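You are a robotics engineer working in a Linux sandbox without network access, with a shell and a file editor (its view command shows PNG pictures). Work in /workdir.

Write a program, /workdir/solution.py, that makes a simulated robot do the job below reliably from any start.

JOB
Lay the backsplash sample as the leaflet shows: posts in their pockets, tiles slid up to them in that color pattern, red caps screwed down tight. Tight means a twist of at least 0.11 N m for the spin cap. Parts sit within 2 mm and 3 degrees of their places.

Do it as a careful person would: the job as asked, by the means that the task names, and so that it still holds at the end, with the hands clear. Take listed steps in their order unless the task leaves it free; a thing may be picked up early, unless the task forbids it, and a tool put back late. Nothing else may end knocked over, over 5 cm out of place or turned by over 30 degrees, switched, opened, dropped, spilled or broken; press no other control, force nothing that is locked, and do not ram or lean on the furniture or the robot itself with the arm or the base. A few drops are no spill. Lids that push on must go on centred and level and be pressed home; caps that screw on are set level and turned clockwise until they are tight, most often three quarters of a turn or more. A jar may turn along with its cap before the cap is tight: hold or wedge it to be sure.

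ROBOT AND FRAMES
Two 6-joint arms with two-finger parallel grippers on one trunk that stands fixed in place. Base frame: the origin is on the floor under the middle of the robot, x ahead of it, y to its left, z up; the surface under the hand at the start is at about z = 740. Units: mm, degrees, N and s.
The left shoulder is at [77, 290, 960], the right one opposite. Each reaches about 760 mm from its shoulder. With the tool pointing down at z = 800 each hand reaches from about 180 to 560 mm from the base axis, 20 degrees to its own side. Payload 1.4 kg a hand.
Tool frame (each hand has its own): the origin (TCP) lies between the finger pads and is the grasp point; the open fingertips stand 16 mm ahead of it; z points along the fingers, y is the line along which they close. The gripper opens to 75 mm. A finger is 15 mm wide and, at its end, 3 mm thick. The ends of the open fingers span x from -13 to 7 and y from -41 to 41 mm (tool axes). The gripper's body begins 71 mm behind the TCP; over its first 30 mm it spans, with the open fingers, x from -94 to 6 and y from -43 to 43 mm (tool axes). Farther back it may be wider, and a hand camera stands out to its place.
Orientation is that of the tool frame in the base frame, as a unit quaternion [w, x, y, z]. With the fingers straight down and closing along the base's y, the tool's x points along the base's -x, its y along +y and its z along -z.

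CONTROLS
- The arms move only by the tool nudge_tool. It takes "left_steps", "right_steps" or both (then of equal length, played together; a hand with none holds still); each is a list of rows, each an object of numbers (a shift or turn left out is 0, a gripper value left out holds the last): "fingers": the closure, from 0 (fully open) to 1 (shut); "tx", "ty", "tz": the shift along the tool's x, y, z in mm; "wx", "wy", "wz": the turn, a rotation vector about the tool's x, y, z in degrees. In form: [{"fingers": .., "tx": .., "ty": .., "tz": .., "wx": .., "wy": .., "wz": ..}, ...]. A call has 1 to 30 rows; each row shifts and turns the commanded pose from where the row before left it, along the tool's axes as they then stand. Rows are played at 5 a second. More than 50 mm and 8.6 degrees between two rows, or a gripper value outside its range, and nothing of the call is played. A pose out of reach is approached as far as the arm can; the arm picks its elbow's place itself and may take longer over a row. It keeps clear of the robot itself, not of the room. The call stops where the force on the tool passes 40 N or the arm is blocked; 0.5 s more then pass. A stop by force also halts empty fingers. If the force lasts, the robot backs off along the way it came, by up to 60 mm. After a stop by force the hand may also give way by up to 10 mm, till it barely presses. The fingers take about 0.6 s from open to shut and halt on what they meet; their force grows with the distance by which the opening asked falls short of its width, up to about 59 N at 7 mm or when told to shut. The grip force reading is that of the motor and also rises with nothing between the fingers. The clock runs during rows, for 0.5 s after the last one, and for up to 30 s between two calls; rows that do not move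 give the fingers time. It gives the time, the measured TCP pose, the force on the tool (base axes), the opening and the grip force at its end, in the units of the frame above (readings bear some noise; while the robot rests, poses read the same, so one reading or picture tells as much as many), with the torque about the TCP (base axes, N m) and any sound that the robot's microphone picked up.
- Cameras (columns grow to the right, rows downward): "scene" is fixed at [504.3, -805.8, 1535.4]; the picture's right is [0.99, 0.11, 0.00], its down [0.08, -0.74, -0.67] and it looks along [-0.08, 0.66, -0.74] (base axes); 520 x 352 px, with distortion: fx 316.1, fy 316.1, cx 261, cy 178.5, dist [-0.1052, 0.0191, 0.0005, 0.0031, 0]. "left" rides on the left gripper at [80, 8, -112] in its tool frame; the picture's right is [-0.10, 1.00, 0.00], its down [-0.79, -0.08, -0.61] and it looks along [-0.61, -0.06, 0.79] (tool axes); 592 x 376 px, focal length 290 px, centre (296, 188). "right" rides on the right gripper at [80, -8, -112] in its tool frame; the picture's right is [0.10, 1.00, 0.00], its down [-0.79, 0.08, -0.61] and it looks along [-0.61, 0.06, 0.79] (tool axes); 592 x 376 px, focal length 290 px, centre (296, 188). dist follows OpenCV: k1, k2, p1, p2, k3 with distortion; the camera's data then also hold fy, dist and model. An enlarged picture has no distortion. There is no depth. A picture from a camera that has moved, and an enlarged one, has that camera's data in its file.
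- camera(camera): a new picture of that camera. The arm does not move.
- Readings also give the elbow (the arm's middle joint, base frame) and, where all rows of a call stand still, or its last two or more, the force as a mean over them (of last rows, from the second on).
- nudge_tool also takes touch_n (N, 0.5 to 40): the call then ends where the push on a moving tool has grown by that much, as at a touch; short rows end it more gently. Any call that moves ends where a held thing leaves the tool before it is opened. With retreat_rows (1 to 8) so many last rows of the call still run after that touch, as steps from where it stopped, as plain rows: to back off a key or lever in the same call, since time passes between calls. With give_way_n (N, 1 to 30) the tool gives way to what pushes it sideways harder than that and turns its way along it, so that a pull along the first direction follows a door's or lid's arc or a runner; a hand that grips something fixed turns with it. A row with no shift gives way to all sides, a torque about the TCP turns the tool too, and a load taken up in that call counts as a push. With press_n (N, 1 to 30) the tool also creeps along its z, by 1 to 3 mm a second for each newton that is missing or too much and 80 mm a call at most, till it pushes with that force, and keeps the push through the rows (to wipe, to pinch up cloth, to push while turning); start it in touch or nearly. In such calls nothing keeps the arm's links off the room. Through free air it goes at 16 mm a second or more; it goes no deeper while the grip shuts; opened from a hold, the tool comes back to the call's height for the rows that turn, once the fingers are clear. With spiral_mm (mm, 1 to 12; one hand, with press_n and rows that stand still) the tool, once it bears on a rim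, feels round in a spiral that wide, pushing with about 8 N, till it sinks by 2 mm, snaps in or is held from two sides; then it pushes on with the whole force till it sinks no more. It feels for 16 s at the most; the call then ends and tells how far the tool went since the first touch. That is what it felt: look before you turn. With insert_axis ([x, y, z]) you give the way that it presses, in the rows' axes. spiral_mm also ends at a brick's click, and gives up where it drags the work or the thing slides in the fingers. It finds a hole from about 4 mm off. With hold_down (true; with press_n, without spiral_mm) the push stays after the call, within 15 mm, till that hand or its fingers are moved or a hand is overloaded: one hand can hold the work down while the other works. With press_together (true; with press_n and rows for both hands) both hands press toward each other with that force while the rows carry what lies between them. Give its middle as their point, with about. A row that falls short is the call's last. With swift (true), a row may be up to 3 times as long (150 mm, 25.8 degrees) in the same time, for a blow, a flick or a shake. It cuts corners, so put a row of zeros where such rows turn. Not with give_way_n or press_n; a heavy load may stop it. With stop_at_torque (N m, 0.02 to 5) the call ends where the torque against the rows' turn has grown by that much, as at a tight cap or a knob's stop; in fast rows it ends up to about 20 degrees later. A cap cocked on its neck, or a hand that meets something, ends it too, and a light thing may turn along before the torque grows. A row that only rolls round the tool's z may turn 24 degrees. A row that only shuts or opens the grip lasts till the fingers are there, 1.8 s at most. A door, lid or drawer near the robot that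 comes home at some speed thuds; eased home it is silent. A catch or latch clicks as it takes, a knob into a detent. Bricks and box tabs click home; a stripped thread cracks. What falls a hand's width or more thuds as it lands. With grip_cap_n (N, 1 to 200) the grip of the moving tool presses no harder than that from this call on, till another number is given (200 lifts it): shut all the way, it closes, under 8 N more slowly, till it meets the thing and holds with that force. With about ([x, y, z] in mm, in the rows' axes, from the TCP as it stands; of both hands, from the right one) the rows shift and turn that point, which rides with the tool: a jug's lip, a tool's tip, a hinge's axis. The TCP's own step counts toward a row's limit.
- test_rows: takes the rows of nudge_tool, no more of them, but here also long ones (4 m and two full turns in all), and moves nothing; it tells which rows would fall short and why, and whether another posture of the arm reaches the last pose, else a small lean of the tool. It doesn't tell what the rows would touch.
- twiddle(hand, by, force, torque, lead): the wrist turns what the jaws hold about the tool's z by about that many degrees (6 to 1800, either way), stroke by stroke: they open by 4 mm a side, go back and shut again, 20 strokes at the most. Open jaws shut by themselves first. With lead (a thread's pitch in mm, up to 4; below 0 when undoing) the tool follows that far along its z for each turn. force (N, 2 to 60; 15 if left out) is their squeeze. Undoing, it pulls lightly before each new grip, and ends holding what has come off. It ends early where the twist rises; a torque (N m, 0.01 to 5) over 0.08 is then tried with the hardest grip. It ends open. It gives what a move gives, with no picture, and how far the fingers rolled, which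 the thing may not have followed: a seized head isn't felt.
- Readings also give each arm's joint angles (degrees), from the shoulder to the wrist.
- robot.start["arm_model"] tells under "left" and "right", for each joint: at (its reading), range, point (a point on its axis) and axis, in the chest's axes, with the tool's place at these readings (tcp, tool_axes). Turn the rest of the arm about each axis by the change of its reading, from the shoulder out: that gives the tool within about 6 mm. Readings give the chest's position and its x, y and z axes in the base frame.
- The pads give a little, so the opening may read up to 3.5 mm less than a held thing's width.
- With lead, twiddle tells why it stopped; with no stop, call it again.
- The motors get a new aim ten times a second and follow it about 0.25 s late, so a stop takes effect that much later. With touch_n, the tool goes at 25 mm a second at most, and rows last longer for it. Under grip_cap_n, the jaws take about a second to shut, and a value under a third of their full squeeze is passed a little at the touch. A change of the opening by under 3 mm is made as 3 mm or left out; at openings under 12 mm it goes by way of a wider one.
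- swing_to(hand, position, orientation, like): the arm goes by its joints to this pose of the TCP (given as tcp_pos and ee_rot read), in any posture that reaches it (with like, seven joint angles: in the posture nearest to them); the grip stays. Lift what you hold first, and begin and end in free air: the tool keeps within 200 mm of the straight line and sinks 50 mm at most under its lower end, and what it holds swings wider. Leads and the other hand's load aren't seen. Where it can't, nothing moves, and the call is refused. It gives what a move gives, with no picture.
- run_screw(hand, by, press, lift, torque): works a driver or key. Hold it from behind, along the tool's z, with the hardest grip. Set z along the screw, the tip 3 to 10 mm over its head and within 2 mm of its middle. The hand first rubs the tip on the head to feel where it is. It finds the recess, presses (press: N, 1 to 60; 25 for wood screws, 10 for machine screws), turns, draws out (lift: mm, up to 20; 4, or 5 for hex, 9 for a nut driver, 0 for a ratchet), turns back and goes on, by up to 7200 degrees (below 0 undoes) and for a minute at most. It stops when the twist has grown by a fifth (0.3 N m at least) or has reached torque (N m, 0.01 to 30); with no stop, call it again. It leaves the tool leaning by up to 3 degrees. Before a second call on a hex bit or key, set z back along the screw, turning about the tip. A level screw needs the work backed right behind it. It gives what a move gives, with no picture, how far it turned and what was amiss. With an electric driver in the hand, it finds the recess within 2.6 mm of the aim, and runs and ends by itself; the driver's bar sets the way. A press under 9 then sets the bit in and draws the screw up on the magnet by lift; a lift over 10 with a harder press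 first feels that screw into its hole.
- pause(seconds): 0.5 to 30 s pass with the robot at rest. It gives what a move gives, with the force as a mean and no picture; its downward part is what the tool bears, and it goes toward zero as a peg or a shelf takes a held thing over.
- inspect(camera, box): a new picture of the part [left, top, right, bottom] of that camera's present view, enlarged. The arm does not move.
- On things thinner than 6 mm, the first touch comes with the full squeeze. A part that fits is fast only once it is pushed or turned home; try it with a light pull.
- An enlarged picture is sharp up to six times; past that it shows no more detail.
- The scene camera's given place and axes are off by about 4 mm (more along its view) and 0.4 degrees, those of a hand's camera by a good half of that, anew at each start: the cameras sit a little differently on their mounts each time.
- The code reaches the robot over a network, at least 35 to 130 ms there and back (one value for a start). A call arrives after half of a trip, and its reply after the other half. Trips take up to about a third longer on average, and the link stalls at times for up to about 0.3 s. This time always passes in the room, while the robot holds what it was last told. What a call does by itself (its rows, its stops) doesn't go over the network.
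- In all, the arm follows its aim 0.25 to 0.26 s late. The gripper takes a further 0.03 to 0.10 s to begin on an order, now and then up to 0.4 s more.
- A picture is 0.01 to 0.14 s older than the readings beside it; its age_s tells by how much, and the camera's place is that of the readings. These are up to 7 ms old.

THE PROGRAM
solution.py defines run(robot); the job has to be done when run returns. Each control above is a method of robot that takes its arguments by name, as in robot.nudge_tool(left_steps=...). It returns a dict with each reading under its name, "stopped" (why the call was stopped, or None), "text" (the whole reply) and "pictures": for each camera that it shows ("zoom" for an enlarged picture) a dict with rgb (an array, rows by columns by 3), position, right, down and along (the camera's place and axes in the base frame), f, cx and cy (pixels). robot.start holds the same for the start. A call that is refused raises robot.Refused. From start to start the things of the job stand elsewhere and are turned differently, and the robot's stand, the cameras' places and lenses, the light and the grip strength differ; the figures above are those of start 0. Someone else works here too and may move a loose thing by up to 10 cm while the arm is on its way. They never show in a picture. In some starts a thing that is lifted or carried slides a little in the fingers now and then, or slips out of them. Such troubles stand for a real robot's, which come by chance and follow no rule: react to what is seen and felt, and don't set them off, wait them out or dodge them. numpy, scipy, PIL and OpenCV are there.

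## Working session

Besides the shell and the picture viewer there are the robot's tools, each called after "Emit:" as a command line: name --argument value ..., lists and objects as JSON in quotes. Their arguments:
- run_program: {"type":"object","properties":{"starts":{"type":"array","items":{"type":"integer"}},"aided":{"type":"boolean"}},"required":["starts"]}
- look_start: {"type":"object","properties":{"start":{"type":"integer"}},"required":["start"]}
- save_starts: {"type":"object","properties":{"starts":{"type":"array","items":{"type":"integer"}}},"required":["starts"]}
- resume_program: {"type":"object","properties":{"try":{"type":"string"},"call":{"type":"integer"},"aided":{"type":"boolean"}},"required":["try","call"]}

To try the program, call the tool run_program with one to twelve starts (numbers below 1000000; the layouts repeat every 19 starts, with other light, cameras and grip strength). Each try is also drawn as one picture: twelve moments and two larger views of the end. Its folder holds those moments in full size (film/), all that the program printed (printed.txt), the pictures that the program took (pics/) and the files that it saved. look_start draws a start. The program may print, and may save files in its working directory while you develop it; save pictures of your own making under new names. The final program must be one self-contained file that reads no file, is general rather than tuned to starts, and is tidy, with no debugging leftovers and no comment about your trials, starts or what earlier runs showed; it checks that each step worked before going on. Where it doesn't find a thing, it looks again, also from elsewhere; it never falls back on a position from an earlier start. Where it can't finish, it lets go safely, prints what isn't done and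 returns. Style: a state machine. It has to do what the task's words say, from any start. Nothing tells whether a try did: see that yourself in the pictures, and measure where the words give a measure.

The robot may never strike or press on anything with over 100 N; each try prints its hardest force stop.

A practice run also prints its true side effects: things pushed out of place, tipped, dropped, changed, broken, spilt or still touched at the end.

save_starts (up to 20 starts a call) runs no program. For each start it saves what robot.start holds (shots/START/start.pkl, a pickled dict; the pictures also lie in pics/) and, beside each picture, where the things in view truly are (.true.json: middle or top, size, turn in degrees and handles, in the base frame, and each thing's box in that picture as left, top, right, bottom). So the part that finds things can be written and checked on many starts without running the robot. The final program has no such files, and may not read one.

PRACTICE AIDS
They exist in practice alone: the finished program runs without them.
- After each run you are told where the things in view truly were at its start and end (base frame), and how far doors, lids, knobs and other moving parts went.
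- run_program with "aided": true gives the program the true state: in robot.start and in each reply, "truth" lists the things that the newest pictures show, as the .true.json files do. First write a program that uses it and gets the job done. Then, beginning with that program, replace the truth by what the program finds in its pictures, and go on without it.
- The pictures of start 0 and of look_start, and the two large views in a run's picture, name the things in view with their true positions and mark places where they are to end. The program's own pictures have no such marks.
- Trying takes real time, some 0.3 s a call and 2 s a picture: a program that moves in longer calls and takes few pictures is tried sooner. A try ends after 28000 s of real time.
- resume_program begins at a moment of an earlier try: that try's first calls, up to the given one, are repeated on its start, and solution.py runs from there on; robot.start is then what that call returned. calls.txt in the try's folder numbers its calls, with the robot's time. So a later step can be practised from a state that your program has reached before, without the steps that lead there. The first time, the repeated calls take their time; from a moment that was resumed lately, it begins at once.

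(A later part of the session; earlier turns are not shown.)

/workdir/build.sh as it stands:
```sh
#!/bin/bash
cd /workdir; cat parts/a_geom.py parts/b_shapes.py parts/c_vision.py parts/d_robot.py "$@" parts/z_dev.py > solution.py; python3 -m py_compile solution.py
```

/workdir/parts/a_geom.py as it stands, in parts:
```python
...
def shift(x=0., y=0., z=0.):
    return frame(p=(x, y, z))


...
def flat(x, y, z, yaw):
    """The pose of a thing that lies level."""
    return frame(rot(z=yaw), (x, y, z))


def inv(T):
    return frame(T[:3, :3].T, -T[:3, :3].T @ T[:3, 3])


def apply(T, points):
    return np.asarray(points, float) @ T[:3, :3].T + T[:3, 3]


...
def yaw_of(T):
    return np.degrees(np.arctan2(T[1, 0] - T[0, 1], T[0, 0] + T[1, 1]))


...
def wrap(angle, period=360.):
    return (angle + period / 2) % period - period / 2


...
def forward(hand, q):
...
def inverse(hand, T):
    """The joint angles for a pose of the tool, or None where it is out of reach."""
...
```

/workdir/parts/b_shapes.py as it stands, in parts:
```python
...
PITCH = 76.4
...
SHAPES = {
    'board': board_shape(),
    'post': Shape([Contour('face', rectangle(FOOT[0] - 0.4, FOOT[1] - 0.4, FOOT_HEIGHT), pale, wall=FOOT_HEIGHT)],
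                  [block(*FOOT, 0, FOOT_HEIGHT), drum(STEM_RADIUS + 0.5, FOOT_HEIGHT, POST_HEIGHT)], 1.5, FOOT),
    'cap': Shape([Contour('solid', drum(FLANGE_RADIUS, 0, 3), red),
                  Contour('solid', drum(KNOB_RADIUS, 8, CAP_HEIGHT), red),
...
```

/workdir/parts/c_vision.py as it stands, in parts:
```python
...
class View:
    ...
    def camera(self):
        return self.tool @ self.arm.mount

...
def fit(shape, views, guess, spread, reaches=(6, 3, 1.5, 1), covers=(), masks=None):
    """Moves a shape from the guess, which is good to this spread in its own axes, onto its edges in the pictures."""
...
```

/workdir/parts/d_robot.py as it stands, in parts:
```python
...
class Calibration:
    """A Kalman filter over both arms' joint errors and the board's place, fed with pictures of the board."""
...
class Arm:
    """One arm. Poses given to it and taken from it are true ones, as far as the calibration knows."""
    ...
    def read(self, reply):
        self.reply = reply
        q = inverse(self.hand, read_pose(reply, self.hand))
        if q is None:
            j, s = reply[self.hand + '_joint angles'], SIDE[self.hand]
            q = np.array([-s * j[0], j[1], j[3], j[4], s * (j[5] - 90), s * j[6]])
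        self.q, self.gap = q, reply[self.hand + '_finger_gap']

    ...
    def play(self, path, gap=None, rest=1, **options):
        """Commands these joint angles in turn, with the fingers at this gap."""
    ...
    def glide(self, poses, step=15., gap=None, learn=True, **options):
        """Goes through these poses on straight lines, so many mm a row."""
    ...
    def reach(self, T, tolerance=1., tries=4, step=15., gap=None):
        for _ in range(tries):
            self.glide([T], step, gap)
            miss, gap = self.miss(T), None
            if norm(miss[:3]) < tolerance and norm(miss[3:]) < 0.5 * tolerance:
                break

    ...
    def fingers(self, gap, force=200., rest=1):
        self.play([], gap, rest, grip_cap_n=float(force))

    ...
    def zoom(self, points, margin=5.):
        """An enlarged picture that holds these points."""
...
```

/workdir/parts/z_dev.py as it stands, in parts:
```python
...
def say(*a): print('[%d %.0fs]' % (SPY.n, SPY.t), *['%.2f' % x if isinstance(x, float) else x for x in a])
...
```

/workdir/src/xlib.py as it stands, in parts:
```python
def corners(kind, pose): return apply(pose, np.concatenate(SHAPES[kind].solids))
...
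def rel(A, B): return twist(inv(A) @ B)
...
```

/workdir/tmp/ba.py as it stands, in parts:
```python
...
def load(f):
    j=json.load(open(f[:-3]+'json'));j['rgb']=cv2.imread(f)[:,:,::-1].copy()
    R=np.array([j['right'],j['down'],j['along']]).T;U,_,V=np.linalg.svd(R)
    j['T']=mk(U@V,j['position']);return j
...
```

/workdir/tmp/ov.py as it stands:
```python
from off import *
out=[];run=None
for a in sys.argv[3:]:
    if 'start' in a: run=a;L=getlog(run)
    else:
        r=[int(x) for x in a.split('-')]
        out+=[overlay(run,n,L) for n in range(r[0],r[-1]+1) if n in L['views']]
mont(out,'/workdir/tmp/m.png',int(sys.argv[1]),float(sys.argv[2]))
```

View /workdir/tmp/leaf.png

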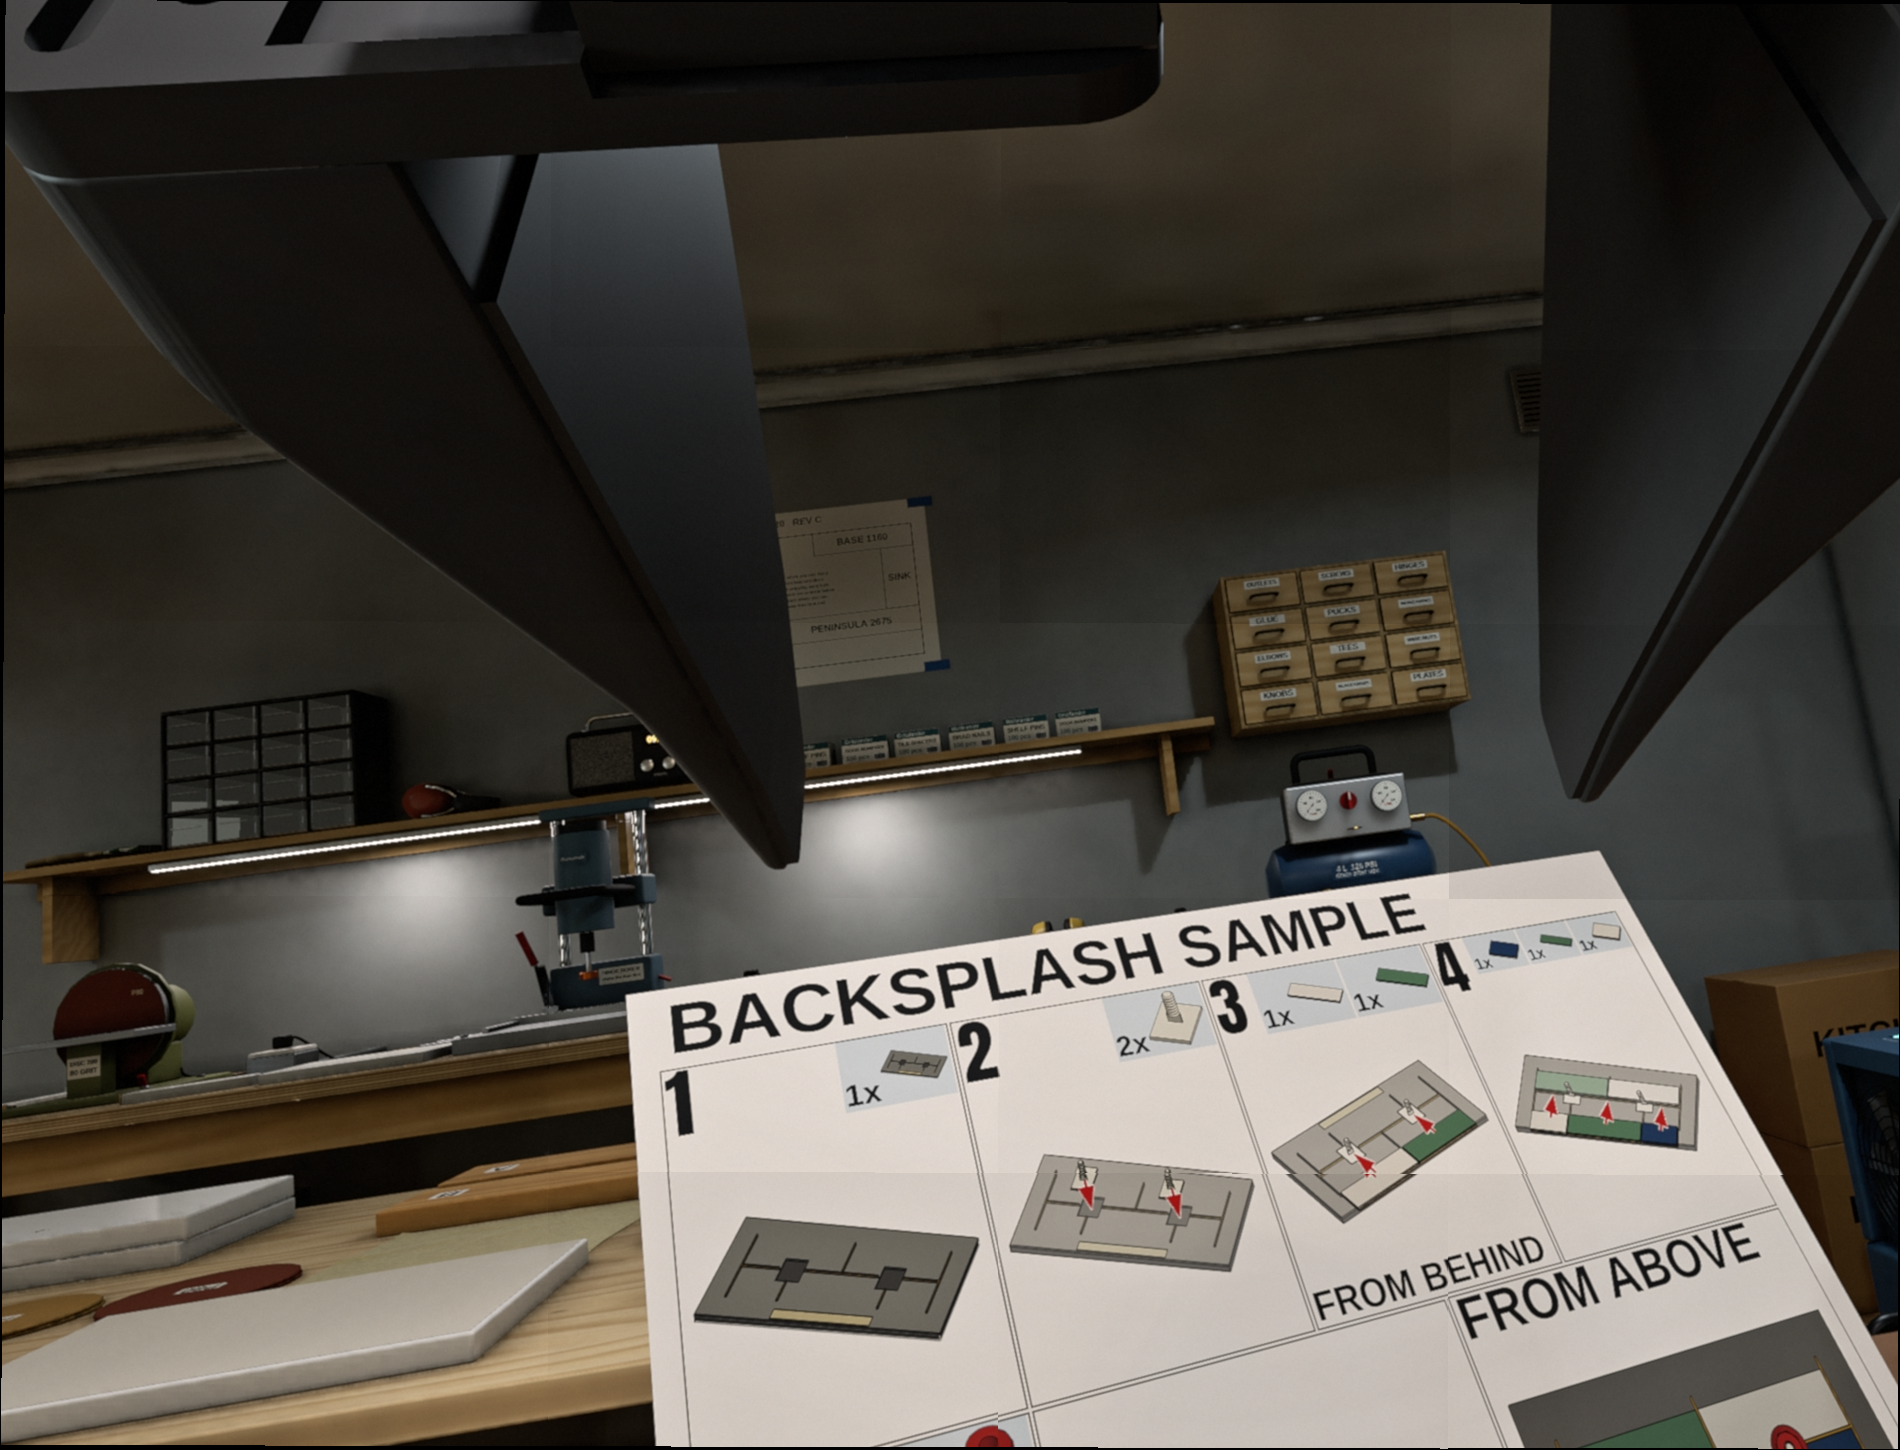

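```bash
cd /workdir && cat > src/x4.py <<'EOF'
import pickle
def run(robot):
    S = pickle.load(open(f'/workdir/runs/011_start0/state.pkl', 'rb'))
    cal = Calibration(); cal.state, cal.covariance = S['cal']; cal.knows_board = True
    R = Arm.__new__(Arm); R.robot, R.hand, R.calibration = robot, 'right', cal; R.read(robot.start); R.aim = S['aim']; R.mount = S['mount']; R.lag = S['lag']
    robot.start = dict(robot.start, pictures=robot.camera(camera='right')['pictures'])
    G, B, sx, done = S['G'], S['B'], S['sx'], S['done']
    P = flat(*apply(B, (sx * PITCH + .7, 0, 0)), yaw_of(R.pose @ inv(G)))
    def st(n): say(n, rel(P, R.pose @ inv(G))[:3], wrap(yaw_of(R.pose @ inv(G)) - yaw_of(P)), 'dq', inverse('right', R.aim) - R.q, R.reply['right_wrist_force'], R.reply['right_moment'][2], R.gap, R.reply['stopped'] or '')
    a0 = 95 - R.q[5]
    R.glide([P @ flat(0, 0, 40, a) @ G for a in np.linspace(0, a0, 6)], 21)
    R.reach(P @ flat(0, 0, 35, a0) @ G, .7, 4); st('hover')
    R.glide([P @ flat(0, 0, 10, a0) @ G], 3, learn=False); st('down')
    def see():
        z = R.zoom(corners('cap', P @ shift(z=14)))
        f = max((fit(SHAPES['cap'], [z], P @ shift(z=h), (3, 3, 5, 3, 3, 3), (4, 2.5, 1.5, 1)) for h in (8, 11, 14, 20)), key=lambda f: f.support); say('cap', rel(P, f.pose), f.support, [t['centre'] for t in R.robot.log[-1]['r'].get('truth', []) if 'cap' in t['name']][:1])
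        return f.pose
    see()
    for k in range(7):
        z = rel(P, R.pose @ inv(G))[2]
        tight = False
        for a in np.arange(a0, a0 - 179, -30):
            R.glide([P @ flat(0, 0, z - 4, a - d) @ G for d in (7.5, 15, 22.5, 30)], 24, learn=False); st('turn')
            if abs(R.reply['right_moment'][2]) > 0.3: tight = True; break
        R.play([R.q]); R.fingers(45, rest=3); c = see()
        if tight: break
        z = rel(P, c)[2]
        R.glide([P @ flat(0, 0, z, a) @ G for a in np.arange(a0 - 180, a0 + 1, 7.5)], 24)
        R.reach(P @ flat(0, 0, z, a0) @ G, 1, 3); R.fingers(0, 30, 5); st('grip')
    R.glide([shift(z=40) @ R.pose])
EOF
./build.sh src/xlib.py src/x4.py
```

```text
(no output)
```

Emit:
resume_program --try "011_start0" --call 126 --aided true

```text
start 0: the program ran to its end; ended at 351 s after 97 calls; force stops 0; side effects: none; picture: runs/013_start0/film.png
truly, at the start (base frame, mm): tile backer board middle [382.0, -107.0, 749.0], turned -65.0 degrees; green long tile middle [537.0, -436.0, 758.0], turned -94.0 degrees; white long tile middle [542.0, 253.0, 758.0], turned -80.0 degrees; green long tile middle [463.0, 240.0, 758.0], turned -80.0 degrees; white half tile middle [457.0, -431.0, 758.0], turned -94.0 degrees; blue half tile middle [377.0, -426.0, 758.0], turned -94.0 degrees; leveling post middle [307.0, 166.0, 764.0], turned 167.0 degrees; leveling post middle [393.0, -529.0, 761.0], turned 178.0 degrees; spin cap middle [365.0, 300.0, 760.0], turned 40.0 degrees; spin cap middle [281.0, -377.0, 760.0], turned 157.0 degrees; right tile board middle [422.0, -429.0, 747.0], turned -94.0 degrees; left tile board middle [429.0, 234.0, 747.0], turned -80.0 degrees
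truly, at the end (base frame, mm): tile backer board middle [382.0, -107.0, 749.0], turned -65.0 degrees; green long tile middle [439.0, -166.0, 758.0], turned -65.0 degrees; white long tile middle [542.0, 253.0, 758.0], turned -80.0 degrees; green long tile middle [463.0, 240.0, 758.0], turned -80.0 degrees; white half tile middle [457.0, -431.0, 758.0], turned -94.0 degrees; blue half tile middle [406.0, -222.0, 758.0], turned -64.0 degrees; leveling post middle [307.0, 166.0, 764.0], turned 167.0 degrees; leveling post middle [414.0, -177.0, 768.0], turned -65.0 degrees; spin cap middle [365.0, 300.0, 760.0], turned 40.0 degrees; spin cap middle [414.0, -177.0, 776.0], turned -109.0 degrees; right tile board middle [422.0, -429.0, 747.0], turned -94.0 degrees; left tile board middle [429.0, 234.0, 747.0], turned -80.0 degrees; tile leaflet middle [802.0, -103.0, 873.0], turned -73.0 degrees; cold handle middle [494.0, 700.0, 787.0], turned -90.0 degrees
  0.3 -0.9] [-3.3, -0.7, 1.2] 0.04 26.40 
[49 250s] turn [-0.1 -1.5 13.7] 50.98 dq [-0.2  1.3 -0.9  0.3  0.4 -0.5] [-2.7, -0.9, 1.0] 0.04 26.40 
[50 252s] turn [-0.2 -1.5 13.6] 21.27 dq [-0.2  0.9 -1.2  0.3  0.2 -0.9] [-1.9, -0.9, -0.5] 0.04 26.40 
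[51 255s] turn [ 0.6 -1.1 13.2] -9.00 dq [-0.1 -0.  -0.  -0.3  0.1 -0.7] [2.9, 1.2, 0.7] 0.04 26.40 
[52 257s] turn [ 0.7 -1.2 13.1] -38.79 dq [-0.1 -0.1  0.  -0.3  0.2 -0.9] [2.7, 0.2, 0.5] 0.07 26.40 
[53 259s] turn [ 0.5 -1.3 12.4] -68.89 dq [-0.  -0.4  0.3 -0.6  0.  -0.9] [3.2, 1.0, 1.1] 0.07 26.40 
[56 262s] cap [-0.4  0.3 12.6 -1.5 -0.3  0. ] 0.83 [[365.0, 300.0, 760.0]]
[62 278s] grip [-1.2 -1.5 10.9] 110.75 dq [ 0.2  0.7 -1.   0.9 -0.  -0.5] [0.9, -0.3, 0.9] -0.01 26.40 
[63 281s] turn [-1.  -1.7 10.5] 80.98 dq [-0.2  1.6 -1.3  0.6  0.3 -0.6] [-4.5, -1.7, 1.8] 0.03 26.40 
[64 283s] turn [-0.9 -1.4 10.7] 51.39 dq [-0.2  1.7 -1.5  0.7  0.1 -1. ] [-2.9, -0.5, 1.5] 0.04 26.40 
[65 285s] turn [-0.  -1.2 10.5] 21.05 dq [-0.   0.9 -1.   0.2 -0.1 -0.8] [-1.7, -0.5, -0.6] 0.03 26.40 
[66 288s] turn [ 0.7 -1.1 10.4] -8.89 dq [ 0.  -0.1  0.3 -0.7 -0.1 -0.9] [4.1, 1.3, 1.2] 0.07 26.40 
[67 290s] turn [ 0.5 -1.4  9.9] -39.04 dq [ 0.1 -0.  -0.  -0.3 -0.1 -0.8] [4.2, -0.1, -0.7] 0.04 26.40 
[68 292s] turn [ 0.5 -1.4  9.3] -69.14 dq [-0.  -0.1  0.  -0.4  0.  -0.6] [2.9, 0.7, 0.3] 0.00 26.40 
[71 295s] cap [-0.5 -0.1 11.2 -1.6 -0.4 -0.9] 0.84 [[365.0, 300.0, 760.0]]
[77 311s] grip [-0.9 -0.5 10.4] 111.01 dq [ 0.2  0.9 -1.2  1.1  0.2 -0.5] [2.1, 0.1, 0.1] 0.04 26.40 
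[78 314s] turn [-0.8 -2.  10. ] 81.47 dq [-0.1  1.9 -1.7  1.   0.2 -1.1] [-1.9, -0.7, 1.7] 0.06 26.40 
[79 316s] turn [-0.8 -1.9 10.1] 51.13 dq [-0.1  1.6 -1.3  0.6  0.1 -0.8] [-2.0, -0.6, 1.8] 0.04 26.40 
[80 318s] turn [-0.6 -1.5 10.5] 21.16 dq [-0.1  1.5 -1.8  0.9  0.  -0.8] [-3.4, -0.5, -0.4] 0.04 26.40 
[81 321s] turn [ 0.2 -1.2  9.5] -8.77 dq [-0.1  0.4 -0.4 -0.  -0.  -0.9] [0.8, 0.4, 0.5] 0.06 26.40 
[82 323s] turn [ 0.5 -1.2  9. ] -39.04 dq [ 0.1  0.1 -0.  -0.3 -0.3 -0.8] [3.2, 1.7, 1.0] 0.06 26.40 
[83 325s] turn [ 0.2 -1.5  9.1] -68.72 dq [ 0.1  0.3 -0.3  0.  -0.2 -1.2] [1.2, 1.1, 0.6] 0.06 26.40 
[86 328s] cap [-0.2 -0.3  9.8 -1.7 -0.5 -0.5] 0.82 [[365.0, 300.0, 760.0]]
[92 344s] grip [-0.8 -1.4  9.8] 111.01 dq [ 0.4  1.  -1.2  0.9 -0.3 -0.3] [-0.6, -0.6, 0.0] -0.02 26.10 
[93 346s] turn [-0.6 -2.3  9.7] 84.13 dq [-0.3  1.9 -1.8  0.7  0.5 -3.6] [-1.9, -1.1, 1.7] 0.41 26.10 
[96 349s] cap [-0.7 -2.2  9.   1.8  0.6 -0.2] 0.89 [[365.0, 300.0, 760.0]]
```

```bash
cd /workdir && head -32 runs/013_start0/printed.txt | cut -c1-150; python3 - <<'EOF'
import pickle
L=pickle.load(open('/workdir/runs/013_start0/log.pkl','rb'))
for l in L['log']:
    r=l['r']
    if 'sound' in r.get('text','') or 'heard' in r.get('text',''): print(l['n'],r['text'][-200:])
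print(L['log'][92]['r']['text'])
print([ (l['n'],[t for t in l['r']['truth'] if 'cap' in t['name'] and t['centre'][1]<0]) for l in L['log'] if l['name']=='inspect'][-2:])
EOF
cd tmp; python3 ov.py 3 1 013_start0 10-97
```

```text
[3 146s] hover [ 0.5 -0.3 34.8] 111.01 dq [-0.1  0.7 -0.1  0.3 -0.1  0.1] [1.2, 1.7, 1.2] -0.01 26.40 
[4 149s] down [-0.2 -1.9 17.1] 111.00 dq [ 0.   1.3  0.8 -1.9  0.6 -0.2] [0.2, 0.6, 7.4] 0.04 26.40 
[5 149s] cap [-0.5 -1.7 17.1 -0.3  0.7  0.1] 0.93 [[365.0, 300.0, 760.0]]
[6 152s] turn [-0.7 -2.2 17.1] 80.81 dq [-0.3  1.1 -0.4 -0.4  0.7 -0.3] [-2.8, -0.6, 3.1] 0.09 26.40 
[7 154s] turn [-0.3 -1.5 17.3] 50.86 dq [-0.1  0.7  0.3 -1.   0.2 -0.5] [-3.2, -2.7, 1.2] 0.07 26.40 
[8 156s] turn [-0.6 -0.8 17. ] 21.04 dq [-0.3  0.5 -0.6 -0.3  0.3 -0.5] [-2.2, -1.6, -0.8] 0.05 26.40 
[9 159s] turn [ 0.3 -0.7 17. ] -8.78 dq [-0.3 -0.6  0.6 -0.9  0.3 -0.7] [1.9, 0.8, 0.2] 0.02 26.40 
[10 161s] turn [ 0.5 -0.1 16.3] -38.91 dq [-0.3 -0.6  0.5 -0.7  0.1 -0.6] [3.1, 1.1, 1.1] 0.05 26.40 
[11 163s] turn [ 1.   0.1 16. ] -68.99 dq [-0.2 -0.9  0.8 -0.9 -0.1 -0.6] [2.9, 1.8, 0.3] 0.05 26.40 
[14 166s] cap [-0.1  0.9 17.  -1.3 -0.3  0.4] 0.85 [[365.0, 300.0, 760.0]]
[18 180s] grip [-0.6 -0.7 16.9] 110.66 dq [ 0.1  0.7 -0.  -0.  -0.  -0.3] [0.1, -1.0, 1.3] 0.00 26.40 
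[19 183s] turn [ 0.1 -1.3 16.8] 80.98 dq [-0.2  1.2 -0.6  0.   0.2 -0.6] [-1.8, -0.8, 2.3] 0.04 26.40 
[20 185s] turn [ 0.5 -1.1 16.6] 51.23 dq [-0.2  1.1 -0.5  0.   0.2 -0.8] [-1.6, -1.4, 1.7] 0.03 26.40 
[21 187s] turn [ 0.7 -1.2 16.8] 21.04 dq [-0.1  0.5 -0.4 -0.2  0.2 -0.7] [-3.4, -3.1, 1.0] 0.03 26.40 
[22 190s] turn [ 1.4 -0.7 16.2] -8.66 dq [-0.1 -0.5  0.6 -0.6  0.  -1. ] [3.3, 0.9, 0.3] 0.05 26.40 
[23 192s] turn [ 1.6 -1.1 15.8] -38.65 dq [-0.  -0.7  0.8 -0.8 -0.  -1.1] [3.0, 1.8, 1.7] 0.04 26.40 
[24 194s] turn [ 1.3 -1.  15.7] -69.14 dq [-0.1 -0.5  0.6 -0.7  0.3 -0.5] [3.0, 0.2, -0.4] 0.04 26.40 
[27 197s] cap [-0.1  0.8 15.5 -1.3 -0.3 -0.3] 0.84 [[365.0, 300.0, 760.0]]
[33 213s] grip [-0.3 -1.8 16.6] 110.75 dq [ 0.   0.8 -0.5 -0.1  0.  -0.2] [-1.4, -1.2, 0.7] 0.01 26.40 
[34 216s] turn [-0.2 -1.5 16.2] 81.30 dq [-0.2  1.4 -1.   0.4  0.3 -0.9] [-3.2, -0.2, 2.8] 0.05 26.40 
[35 218s] turn [-0.  -1.2 16.4] 51.13 dq [-0.2  1.2 -0.6  0.1  0.2 -0.7] [-2.0, -2.2, 1.8] 0.08 26.40 
[36 220s] turn [ 0.2 -1.  16.3] 21.15 dq [-0.1  0.7 -0.6 -0.1  0.1 -0.8] [-1.8, -0.7, -0.6] 0.04 26.40 
[37 223s] turn [ 0.9 -0.8 16.2] -9.12 dq [-0.1 -0.3  0.6 -0.8  0.1 -0.5] [3.0, 1.0, 1.1] 0.02 26.40 
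[38 225s] turn [ 0.6 -0.4 16. ] -39.05 dq [-0.2 -0.2  0.4 -0.7  0.1 -0.5] [6.0, 1.4, -0.3] 0.06 26.40 
[39 227s] turn [ 0.4 -0.9 15.5] -69.14 dq [-0.1 -0.2  0.3 -0.6  0.2 -0.5] [0.6, 0.0, 0.8] 0.08 26.40 
[42 230s] cap [-0.1  0.5 14.4 -1.4 -0.3 -0.1] 0.84 [[365.0, 300.0, 760.0]]
[47 245s] grip [ 0.1 -0.1 14.2] 110.85 dq [ 0.3 -0.6 -0.5 -0.1  0.1 -0.4] [-0.2, -0.5, 0.7] 0.03 26.40 
[48 248s] turn [ 0.1 -1.8 13.7] 81.30 dq [-0.2  1.3 -0.8  0.2  0.3 -0.9] [-3.3, -0.7, 1.2] 0.04 26.40 
[49 250s] turn [-0.1 -1.5 13.7] 50.98 dq [-0.2  1.3 -0.9  0.3  0.4 -0.5] [-2.7, -0.9, 1.0] 0.04 26.40 
[50 252s] turn [-0.2 -1.5 13.6] 21.27 dq [-0.2  0.9 -1.2  0.3  0.2 -0.9] [-1.9, -0.9, -0.5] 0.04 26.40 
[51 255s] turn [ 0.6 -1.1 13.2] -9.00 dq [-0.1 -0.  -0.  -0.3  0.1 -0.7] [2.9, 1.2, 0.7] 0.04 26.40 
[52 257s] turn [ 0.7 -1.2 13.1] -38.79 dq [-0.1 -0.1  0.  -0.3  0.2 -0.9] [2.7, 0.2, 0.5] 0.07 26.40 
t: 346.5
left_tcp_pos: [248.1, 419.8, 960.0]
left_ee_rot: [0.002, -0.177, 0.984, 0.001]
left_wrist_force: [0.4, -0.5, 0.7]
left_moment: [0.01, 0.0, 0.03]
left_finger_gap: 0.0
left_finger_force: 45.3
left_joint angles: [-30.5, -1.3, 0.0, 110.3, 70.7, 90.1, -10.1]
left_elbow: [72.1, 307.0, 1223.9]
right_tcp_pos: [415.9, -174.8, 792.2]
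right_ee_rot: [-0.001, -0.69, 0.723, -0.023]
right_wrist_force: [-1.9, -1.1, 1.7]
right_moment: [-0.04, 0.22, 0.41]
right_finger_gap: 26.1
right_finger_force: 27.9
right_joint angles: [26.4, 37.7, 0.0, 99.3, 42.3, 92.6, -61.0]
right_elbow: [222.0, -219.1, 1169.0]
right joints allow a turn about the tool's z of: [180.0, -60.0]
chest position: [0.0, -0.2, 960.0]
chest axes: [[1.0, 0.0, 0.0], [0.0, 1.0, 0.0], [0.0, 0.0, 1.0]]
[(86, [{'name': 'spin cap', 'centre': [414.0, -177.0, 776.0], 'size': [38.0, 38.0, 29.0], 'yaw': -86.0, 'tilt': 0, 'foot_top_z': [762.0, 791.0]}]), (96, [{'name': 'spin cap', 'centre': [414.0, -177.0, 776.0], 'size': [38.0, 38.0, 29.0], 'yaw': -109.0, 'tilt': 0, 'foot_top_z': [762.0, 791.0]}])]
```

View /workdir/tmp/m.png

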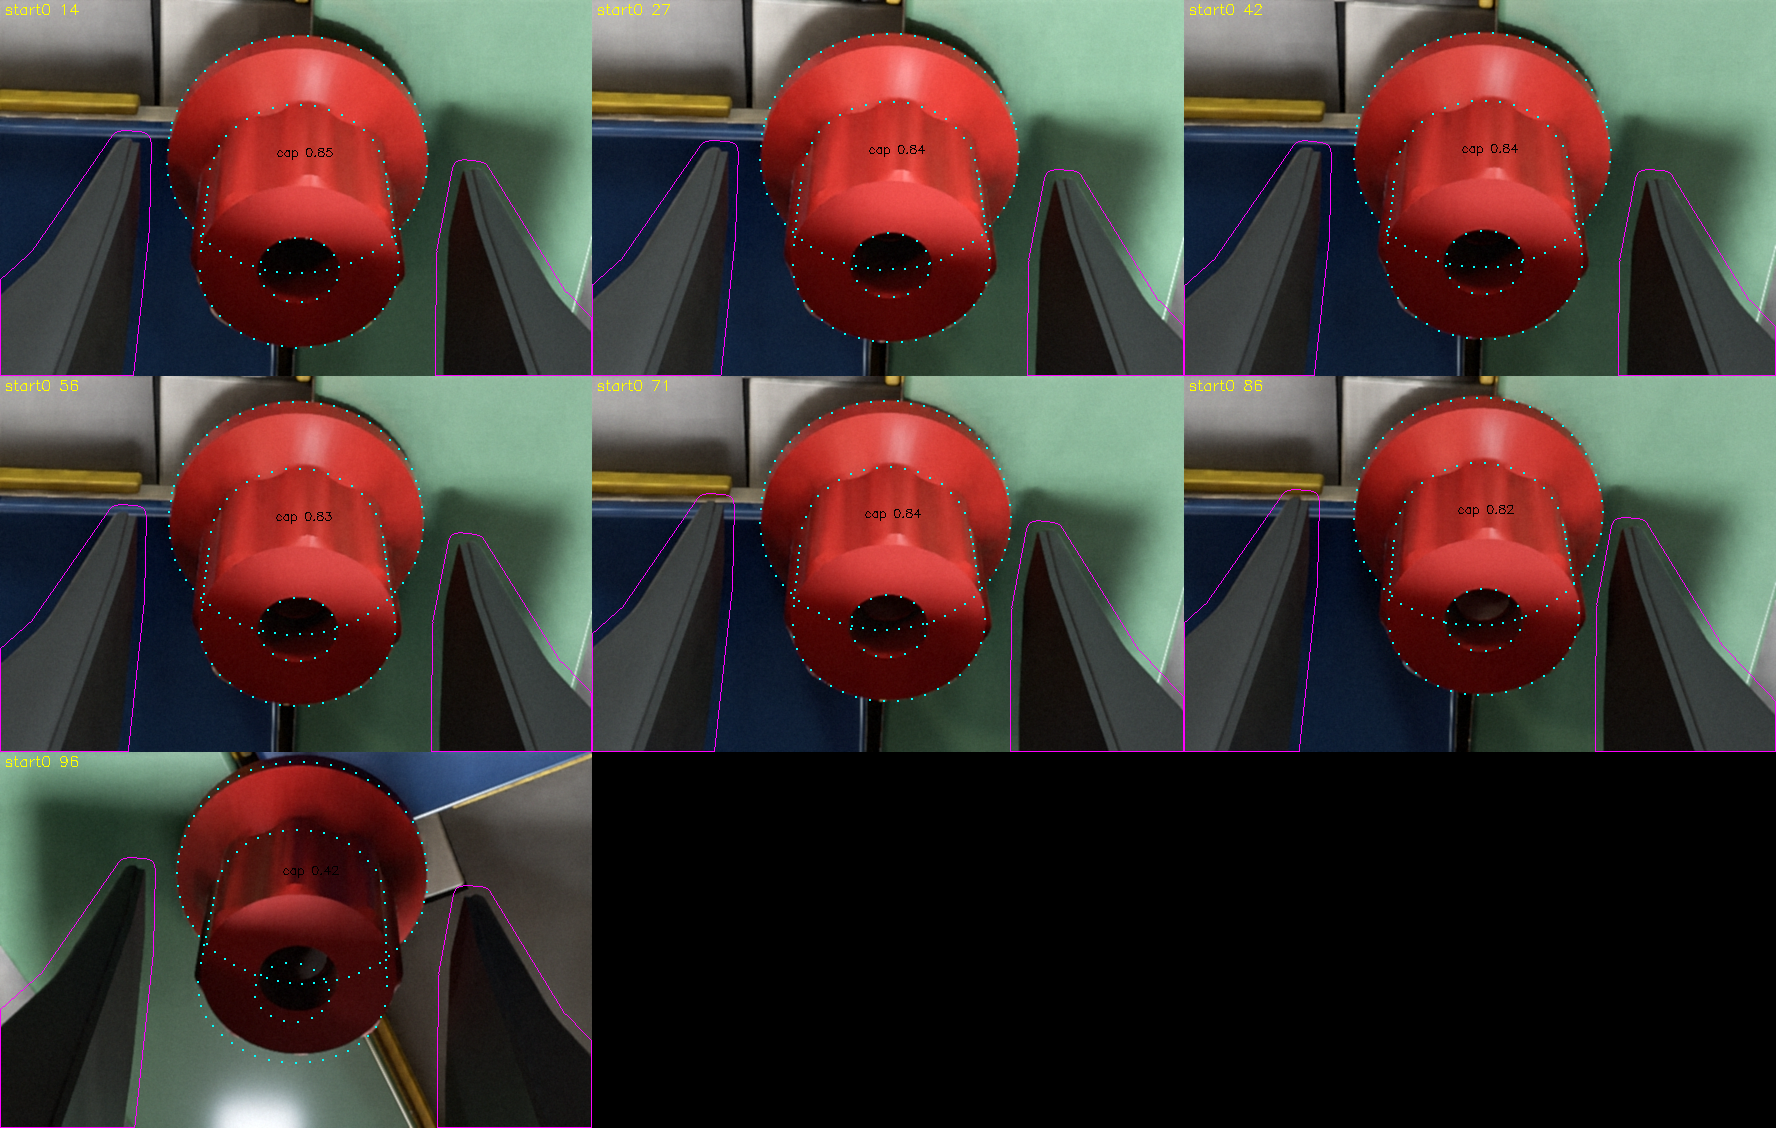

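```bash
cd /workdir && grep -n "" runs/013_start0/calls.txt | sed -n '214,222p'; cat > src/x5.py <<'EOF'
import pickle
def run(robot):
    S = pickle.load(open(f'/workdir/runs/011_start0/state.pkl', 'rb'))
    cal = Calibration(); cal.state, cal.covariance = S['cal']; cal.knows_board = True
    R = Arm.__new__(Arm); R.robot, R.hand, R.calibration = robot, 'right', cal; R.read(robot.start); R.mount = S['mount']; R.lag = S['lag']
    L = pickle.load(open('/workdir/runs/013_start0/log.pkl', 'rb'))
    R.aim = forward('right', [m for m in L['moves'] if m['n'] <= 91][-1]['cmd'])
    robot.start = dict(robot.start, pictures=robot.camera(camera='right')['pictures'])
    G, B, sx, done = S['G'], S['B'], S['sx'], S['done']
    P = flat(*apply(B, (sx * PITCH + .7, 0, 0)), yaw_of(R.pose @ inv(G)))
    def st(n):
        t = R.reply['text']; say(n, rel(P, R.pose @ inv(G))[:3], wrap(yaw_of(R.pose @ inv(G)) - yaw_of(P)), 'dq6', (inverse('right', R.aim) - R.q)[5], R.reply['right_moment'][2], R.gap, R.reply['right_finger_force'], t[t.find('1.0]]') + 5:][:80].strip())
    def yaw():
        r = robot.inspect(camera='right', box=[200, 100, 400, 227]); say([(t['name'][:6], t['centre'], t['yaw']) for t in r['truth'] if t['centre'][1] < -150 and t['centre'][1] > -240])
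    a = 0
    for force, span in ((8, 64), (15, 40), (30, 32), (59, 32)):
        R.fingers(0, force, 6); st('grip')
        for k in range(span // 4):
            a -= 4
            R.glide([P @ flat(0, 0, 8, a) @ G], 24, learn=False); st('turn')
        R.play([R.q]); R.fingers(45, rest=3); yaw()
    R.glide([shift(z=40) @ R.pose])
EOF
./build.sh src/xlib.py src/x5.py
```

```text
214:214 338.9 s nudge_tool
215:215 339.9 s nudge_tool
216:216 340.8 s nudge_tool
217:217 341.8 s nudge_tool
218:218 344.1 s nudge_tool
219:219 346.5 s nudge_tool
220:220 347.5 s nudge_tool
221:221 349.2 s nudge_tool
222:222 349.3 s inspect
```

Emit:
resume_program --try "013_start0" --call 217 --aided true

```text
start 0: the program ran to its end; ended at 407 s after 60 calls; force stops 0; side effects: none; picture: runs/014_start0/film.png
truly, at the start (base frame, mm): tile backer board middle [382.0, -107.0, 749.0], turned -65.0 degrees; green long tile middle [537.0, -436.0, 758.0], turned -94.0 degrees; white long tile middle [542.0, 253.0, 758.0], turned -80.0 degrees; green long tile middle [463.0, 240.0, 758.0], turned -80.0 degrees; white half tile middle [457.0, -431.0, 758.0], turned -94.0 degrees; blue half tile middle [377.0, -426.0, 758.0], turned -94.0 degrees; leveling post middle [307.0, 166.0, 764.0], turned 167.0 degrees; leveling post middle [393.0, -529.0, 761.0], turned 178.0 degrees; spin cap middle [365.0, 300.0, 760.0], turned 40.0 degrees; spin cap middle [281.0, -377.0, 760.0], turned 157.0 degrees; right tile board middle [422.0, -429.0, 747.0], turned -94.0 degrees; left tile board middle [429.0, 234.0, 747.0], turned -80.0 degrees
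truly, at the end (base frame, mm): tile backer board middle [382.0, -108.0, 749.0], turned -65.0 degrees; green long tile middle [439.0, -166.0, 758.0], turned -65.0 degrees; white long tile middle [542.0, 253.0, 758.0], turned -80.0 degrees; green long tile middle [463.0, 240.0, 758.0], turned -80.0 degrees; white half tile middle [457.0, -431.0, 758.0], turned -94.0 degrees; blue half tile middle [406.0, -222.0, 758.0], turned -64.0 degrees; leveling post middle [307.0, 166.0, 764.0], turned 167.0 degrees; leveling post middle [414.0, -177.0, 768.0], turned -68.0 degrees; spin cap middle [365.0, 300.0, 760.0], turned 40.0 degrees; spin cap middle [414.0, -177.0, 777.0], turned -124.0 degrees; right tile board middle [422.0, -429.0, 747.0], turned -94.0 degrees; left tile board middle [429.0, 234.0, 747.0], turned -80.0 degrees; tile leaflet middle [802.0, -103.0, 873.0], turned -73.0 degrees; cold handle middle [494.0, 700.0, 787.0], turned -90.0 degrees
 [-2.   1.9 10. ] -62.52 dq6 -0.23 0.01 27.00 15.00 
[23 367s] turn [-2.3  2.7  9.9] -66.59 dq6 -2.02 0.21 27.00 15.10 
[24 368s] turn [-2.1  2.2  9.9] -70.64 dq6 -1.95 0.17 27.00 13.80 
[25 369s] turn [-2.   1.1 10.2] -74.67 dq6 -1.94 0.13 26.70 12.40 
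[26 370s] turn [-1.9  0.7 10.2] -78.86 dq6 -1.70 0.11 26.40 11.30 
[27 371s] turn [-1.7  0.9 10.2] -82.32 dq6 -2.24 0.22 26.40 10.90 
[28 372s] turn [-1.7  1.4 10.1] -86.11 dq6 -2.33 0.28 26.70 11.80 
[29 373s] turn [-1.5  1.7 10.2] -90.20 dq6 -2.26 0.26 26.70 13.50 
[30 374s] turn [-1.4  2.5 10. ] -94.36 dq6 -2.10 0.24 27.00 13.80 
[31 375s] turn [-1.3  2.6 10. ] -98.17 dq6 -2.31 0.23 27.00 14.80 
[32 376s] turn [-1.4  2.7 10. ] -102.43 dq6 -2.04 0.19 27.00 14.40 
[35 378s] [('green ', [439.0, -166.0, 758.0], -65.0), ('blue h', [406.0, -222.0, 758.0], -64.0), ('leveli', [414.0, -177.0, 768.0], -67.0), ('spin c', [414.0, -177.0, 776.0], -106.0)]
[36 381s] grip [-0.4  1.7 10.1] -102.19 dq6 -0.13 0.04 26.70 28.00 
[37 382s] turn [-1.7  1.4 10. ] -106.07 dq6 -2.39 0.22 26.40 27.50 
[38 383s] turn [-1.7  0.4 10.3] -110.65 dq6 -1.92 0.19 26.10 25.70 
[39 384s] turn [-1.8 -0.4 10.1] -113.38 dq6 -3.05 0.36 26.10 25.00 
[40 385s] turn [-1.6 -0.1 10. ] -117.03 dq6 -3.36 0.44 26.10 25.70 
[41 386s] turn [-1.9 -0.8  9.9] -120.45 dq6 -3.89 0.51 26.10 25.40 
[42 387s] turn [-2.1 -0.8 10.2] -124.10 dq6 -4.21 0.62 26.10 29.40 
[43 388s] turn [-2.2  0.9  9.8] -127.55 dq6 -4.78 0.68 26.10 29.40 
[44 389s] turn [-2.   0.4  9.8] -132.40 dq6 -3.86 0.52 26.40 31.10 
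[47 392s] [('green ', [439.0, -166.0, 758.0], -65.0), ('blue h', [406.0, -222.0, 758.0], -64.0), ('leveli', [414.0, -177.0, 768.0], -67.0), ('spin c', [414.0, -177.0, 776.0], -117.0)]
[48 394s] grip [-0.9  1.6  8.6] -132.15 dq6 -0.42 0.02 26.40 58.50 
[49 395s] turn [-0.8  1.6  8.3] -135.06 dq6 -5.08 0.74 26.40 59.30 
[50 396s] turn [-0.7  1.2  8.5] -137.97 dq6 -6.09 0.86 26.40 59.00 
[51 397s] turn [-1.1  1.1  9. ] -142.42 dq6 -5.67 0.82 26.40 59.20 
[52 398s] turn [-1.4  0.5  8.4] -146.93 dq6 -5.28 0.76 26.40 59.00 
[53 399s] turn [-0.7  1.   9.1] -151.48 dq6 -4.65 0.65 26.40 59.30 
[54 401s] turn [-1.9  0.4  8.4] -156.93 dq6 -3.44 0.43 26.10 59.60 
[55 402s] turn [-2.3  0.5  9.1] -160.03 dq6 -4.34 0.64 25.80 59.30 
[56 403s] turn [-2.6  0.4  8.5] -162.65 dq6 -5.67 0.83 25.80 59.60 
[59 405s] [('green ', [439.0, -166.0, 758.0], -65.0), ('blue h', [406.0, -222.0, 758.0], -64.0), ('leveli', [414.0, -177.0, 768.0], -68.0), ('spin c', [414.0, -177.0, 777.0], -124.0)]
```

```bash
cd /workdir && head -21 runs/014_start0/printed.txt | cut -c1-190
```

```text
[2 345s] grip [-1.2  1.4  9.7] 0.00 dq6 -0.33 -0.01 26.70 7.40 
[3 346s] turn [-0.6  1.6  9.6] -3.54 dq6 -0.91 0.04 26.70 6.80 
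[4 347s] turn [-2.4  1.9 10. ] -7.20 dq6 -1.49 0.05 26.70 6.90 
[5 348s] turn [-0.8  1.4  9.8] -10.95 dq6 -1.45 0.05 26.70 6.80 
[6 349s] turn [-2.1  1.6 10.1] -14.85 dq6 -1.80 0.11 26.70 6.70 
[7 350s] turn [-1.2  1.5 10.2] -18.31 dq6 -2.05 0.17 26.70 6.60 
[8 351s] turn [-1.2  1.3 10.1] -22.27 dq6 -2.12 0.15 26.70 7.40 
[9 352s] turn [-1.5  1.2 10.1] -26.46 dq6 -1.95 0.21 27.00 9.10 
[10 353s] turn [-1.9  2.1 10.2] -30.66 dq6 -1.87 0.21 27.00 10.10 
[11 354s] turn [-1.6  1.6 10.2] -34.87 dq6 -1.61 0.14 27.30 10.40 
[12 355s] turn [-2.   1.7 10.3] -38.93 dq6 -1.60 0.16 27.00 10.10 
[13 356s] turn [-2.6  2.2 10. ] -43.33 dq6 -1.29 0.15 27.00 9.10 
[14 357s] turn [-2.8  3.1  9.9] -47.25 dq6 -1.48 0.09 26.70 7.20 
[15 358s] turn [-2.5  2.6 10. ] -50.73 dq6 -1.77 0.11 26.70 6.80 
[16 358s] turn [-2.2  2.2  9.9] -54.31 dq6 -2.20 0.18 26.70 8.20 
[17 359s] turn [-2.6  2.9  9.9] -58.75 dq6 -1.85 0.17 27.00 9.80 
[18 360s] turn [-2.2  3.2  9.9] -62.83 dq6 -1.75 0.15 27.30 10.50 
[21 363s] [('green ', [439.0, -166.0, 758.0], -65.0), ('blue h', [406.0, -222.0, 758.0], -64.0), ('leveli', [414.0, -177.0, 768.0], -66.0), ('spin c', [414.0, -177.0, 776.0], -103.0)]
[22 366s] grip [-2.   1.9 10. ] -62.52 dq6 -0.23 0.01 27.00 15.00 
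[23 367s] turn [-2.3  2.7  9.9] -66.59 dq6 -2.02 0.21 27.00 15.10 
[24 368s] turn [-2.1  2.2  9.9] -70.64 dq6 -1.95 0.17 27.00 13.80 
```

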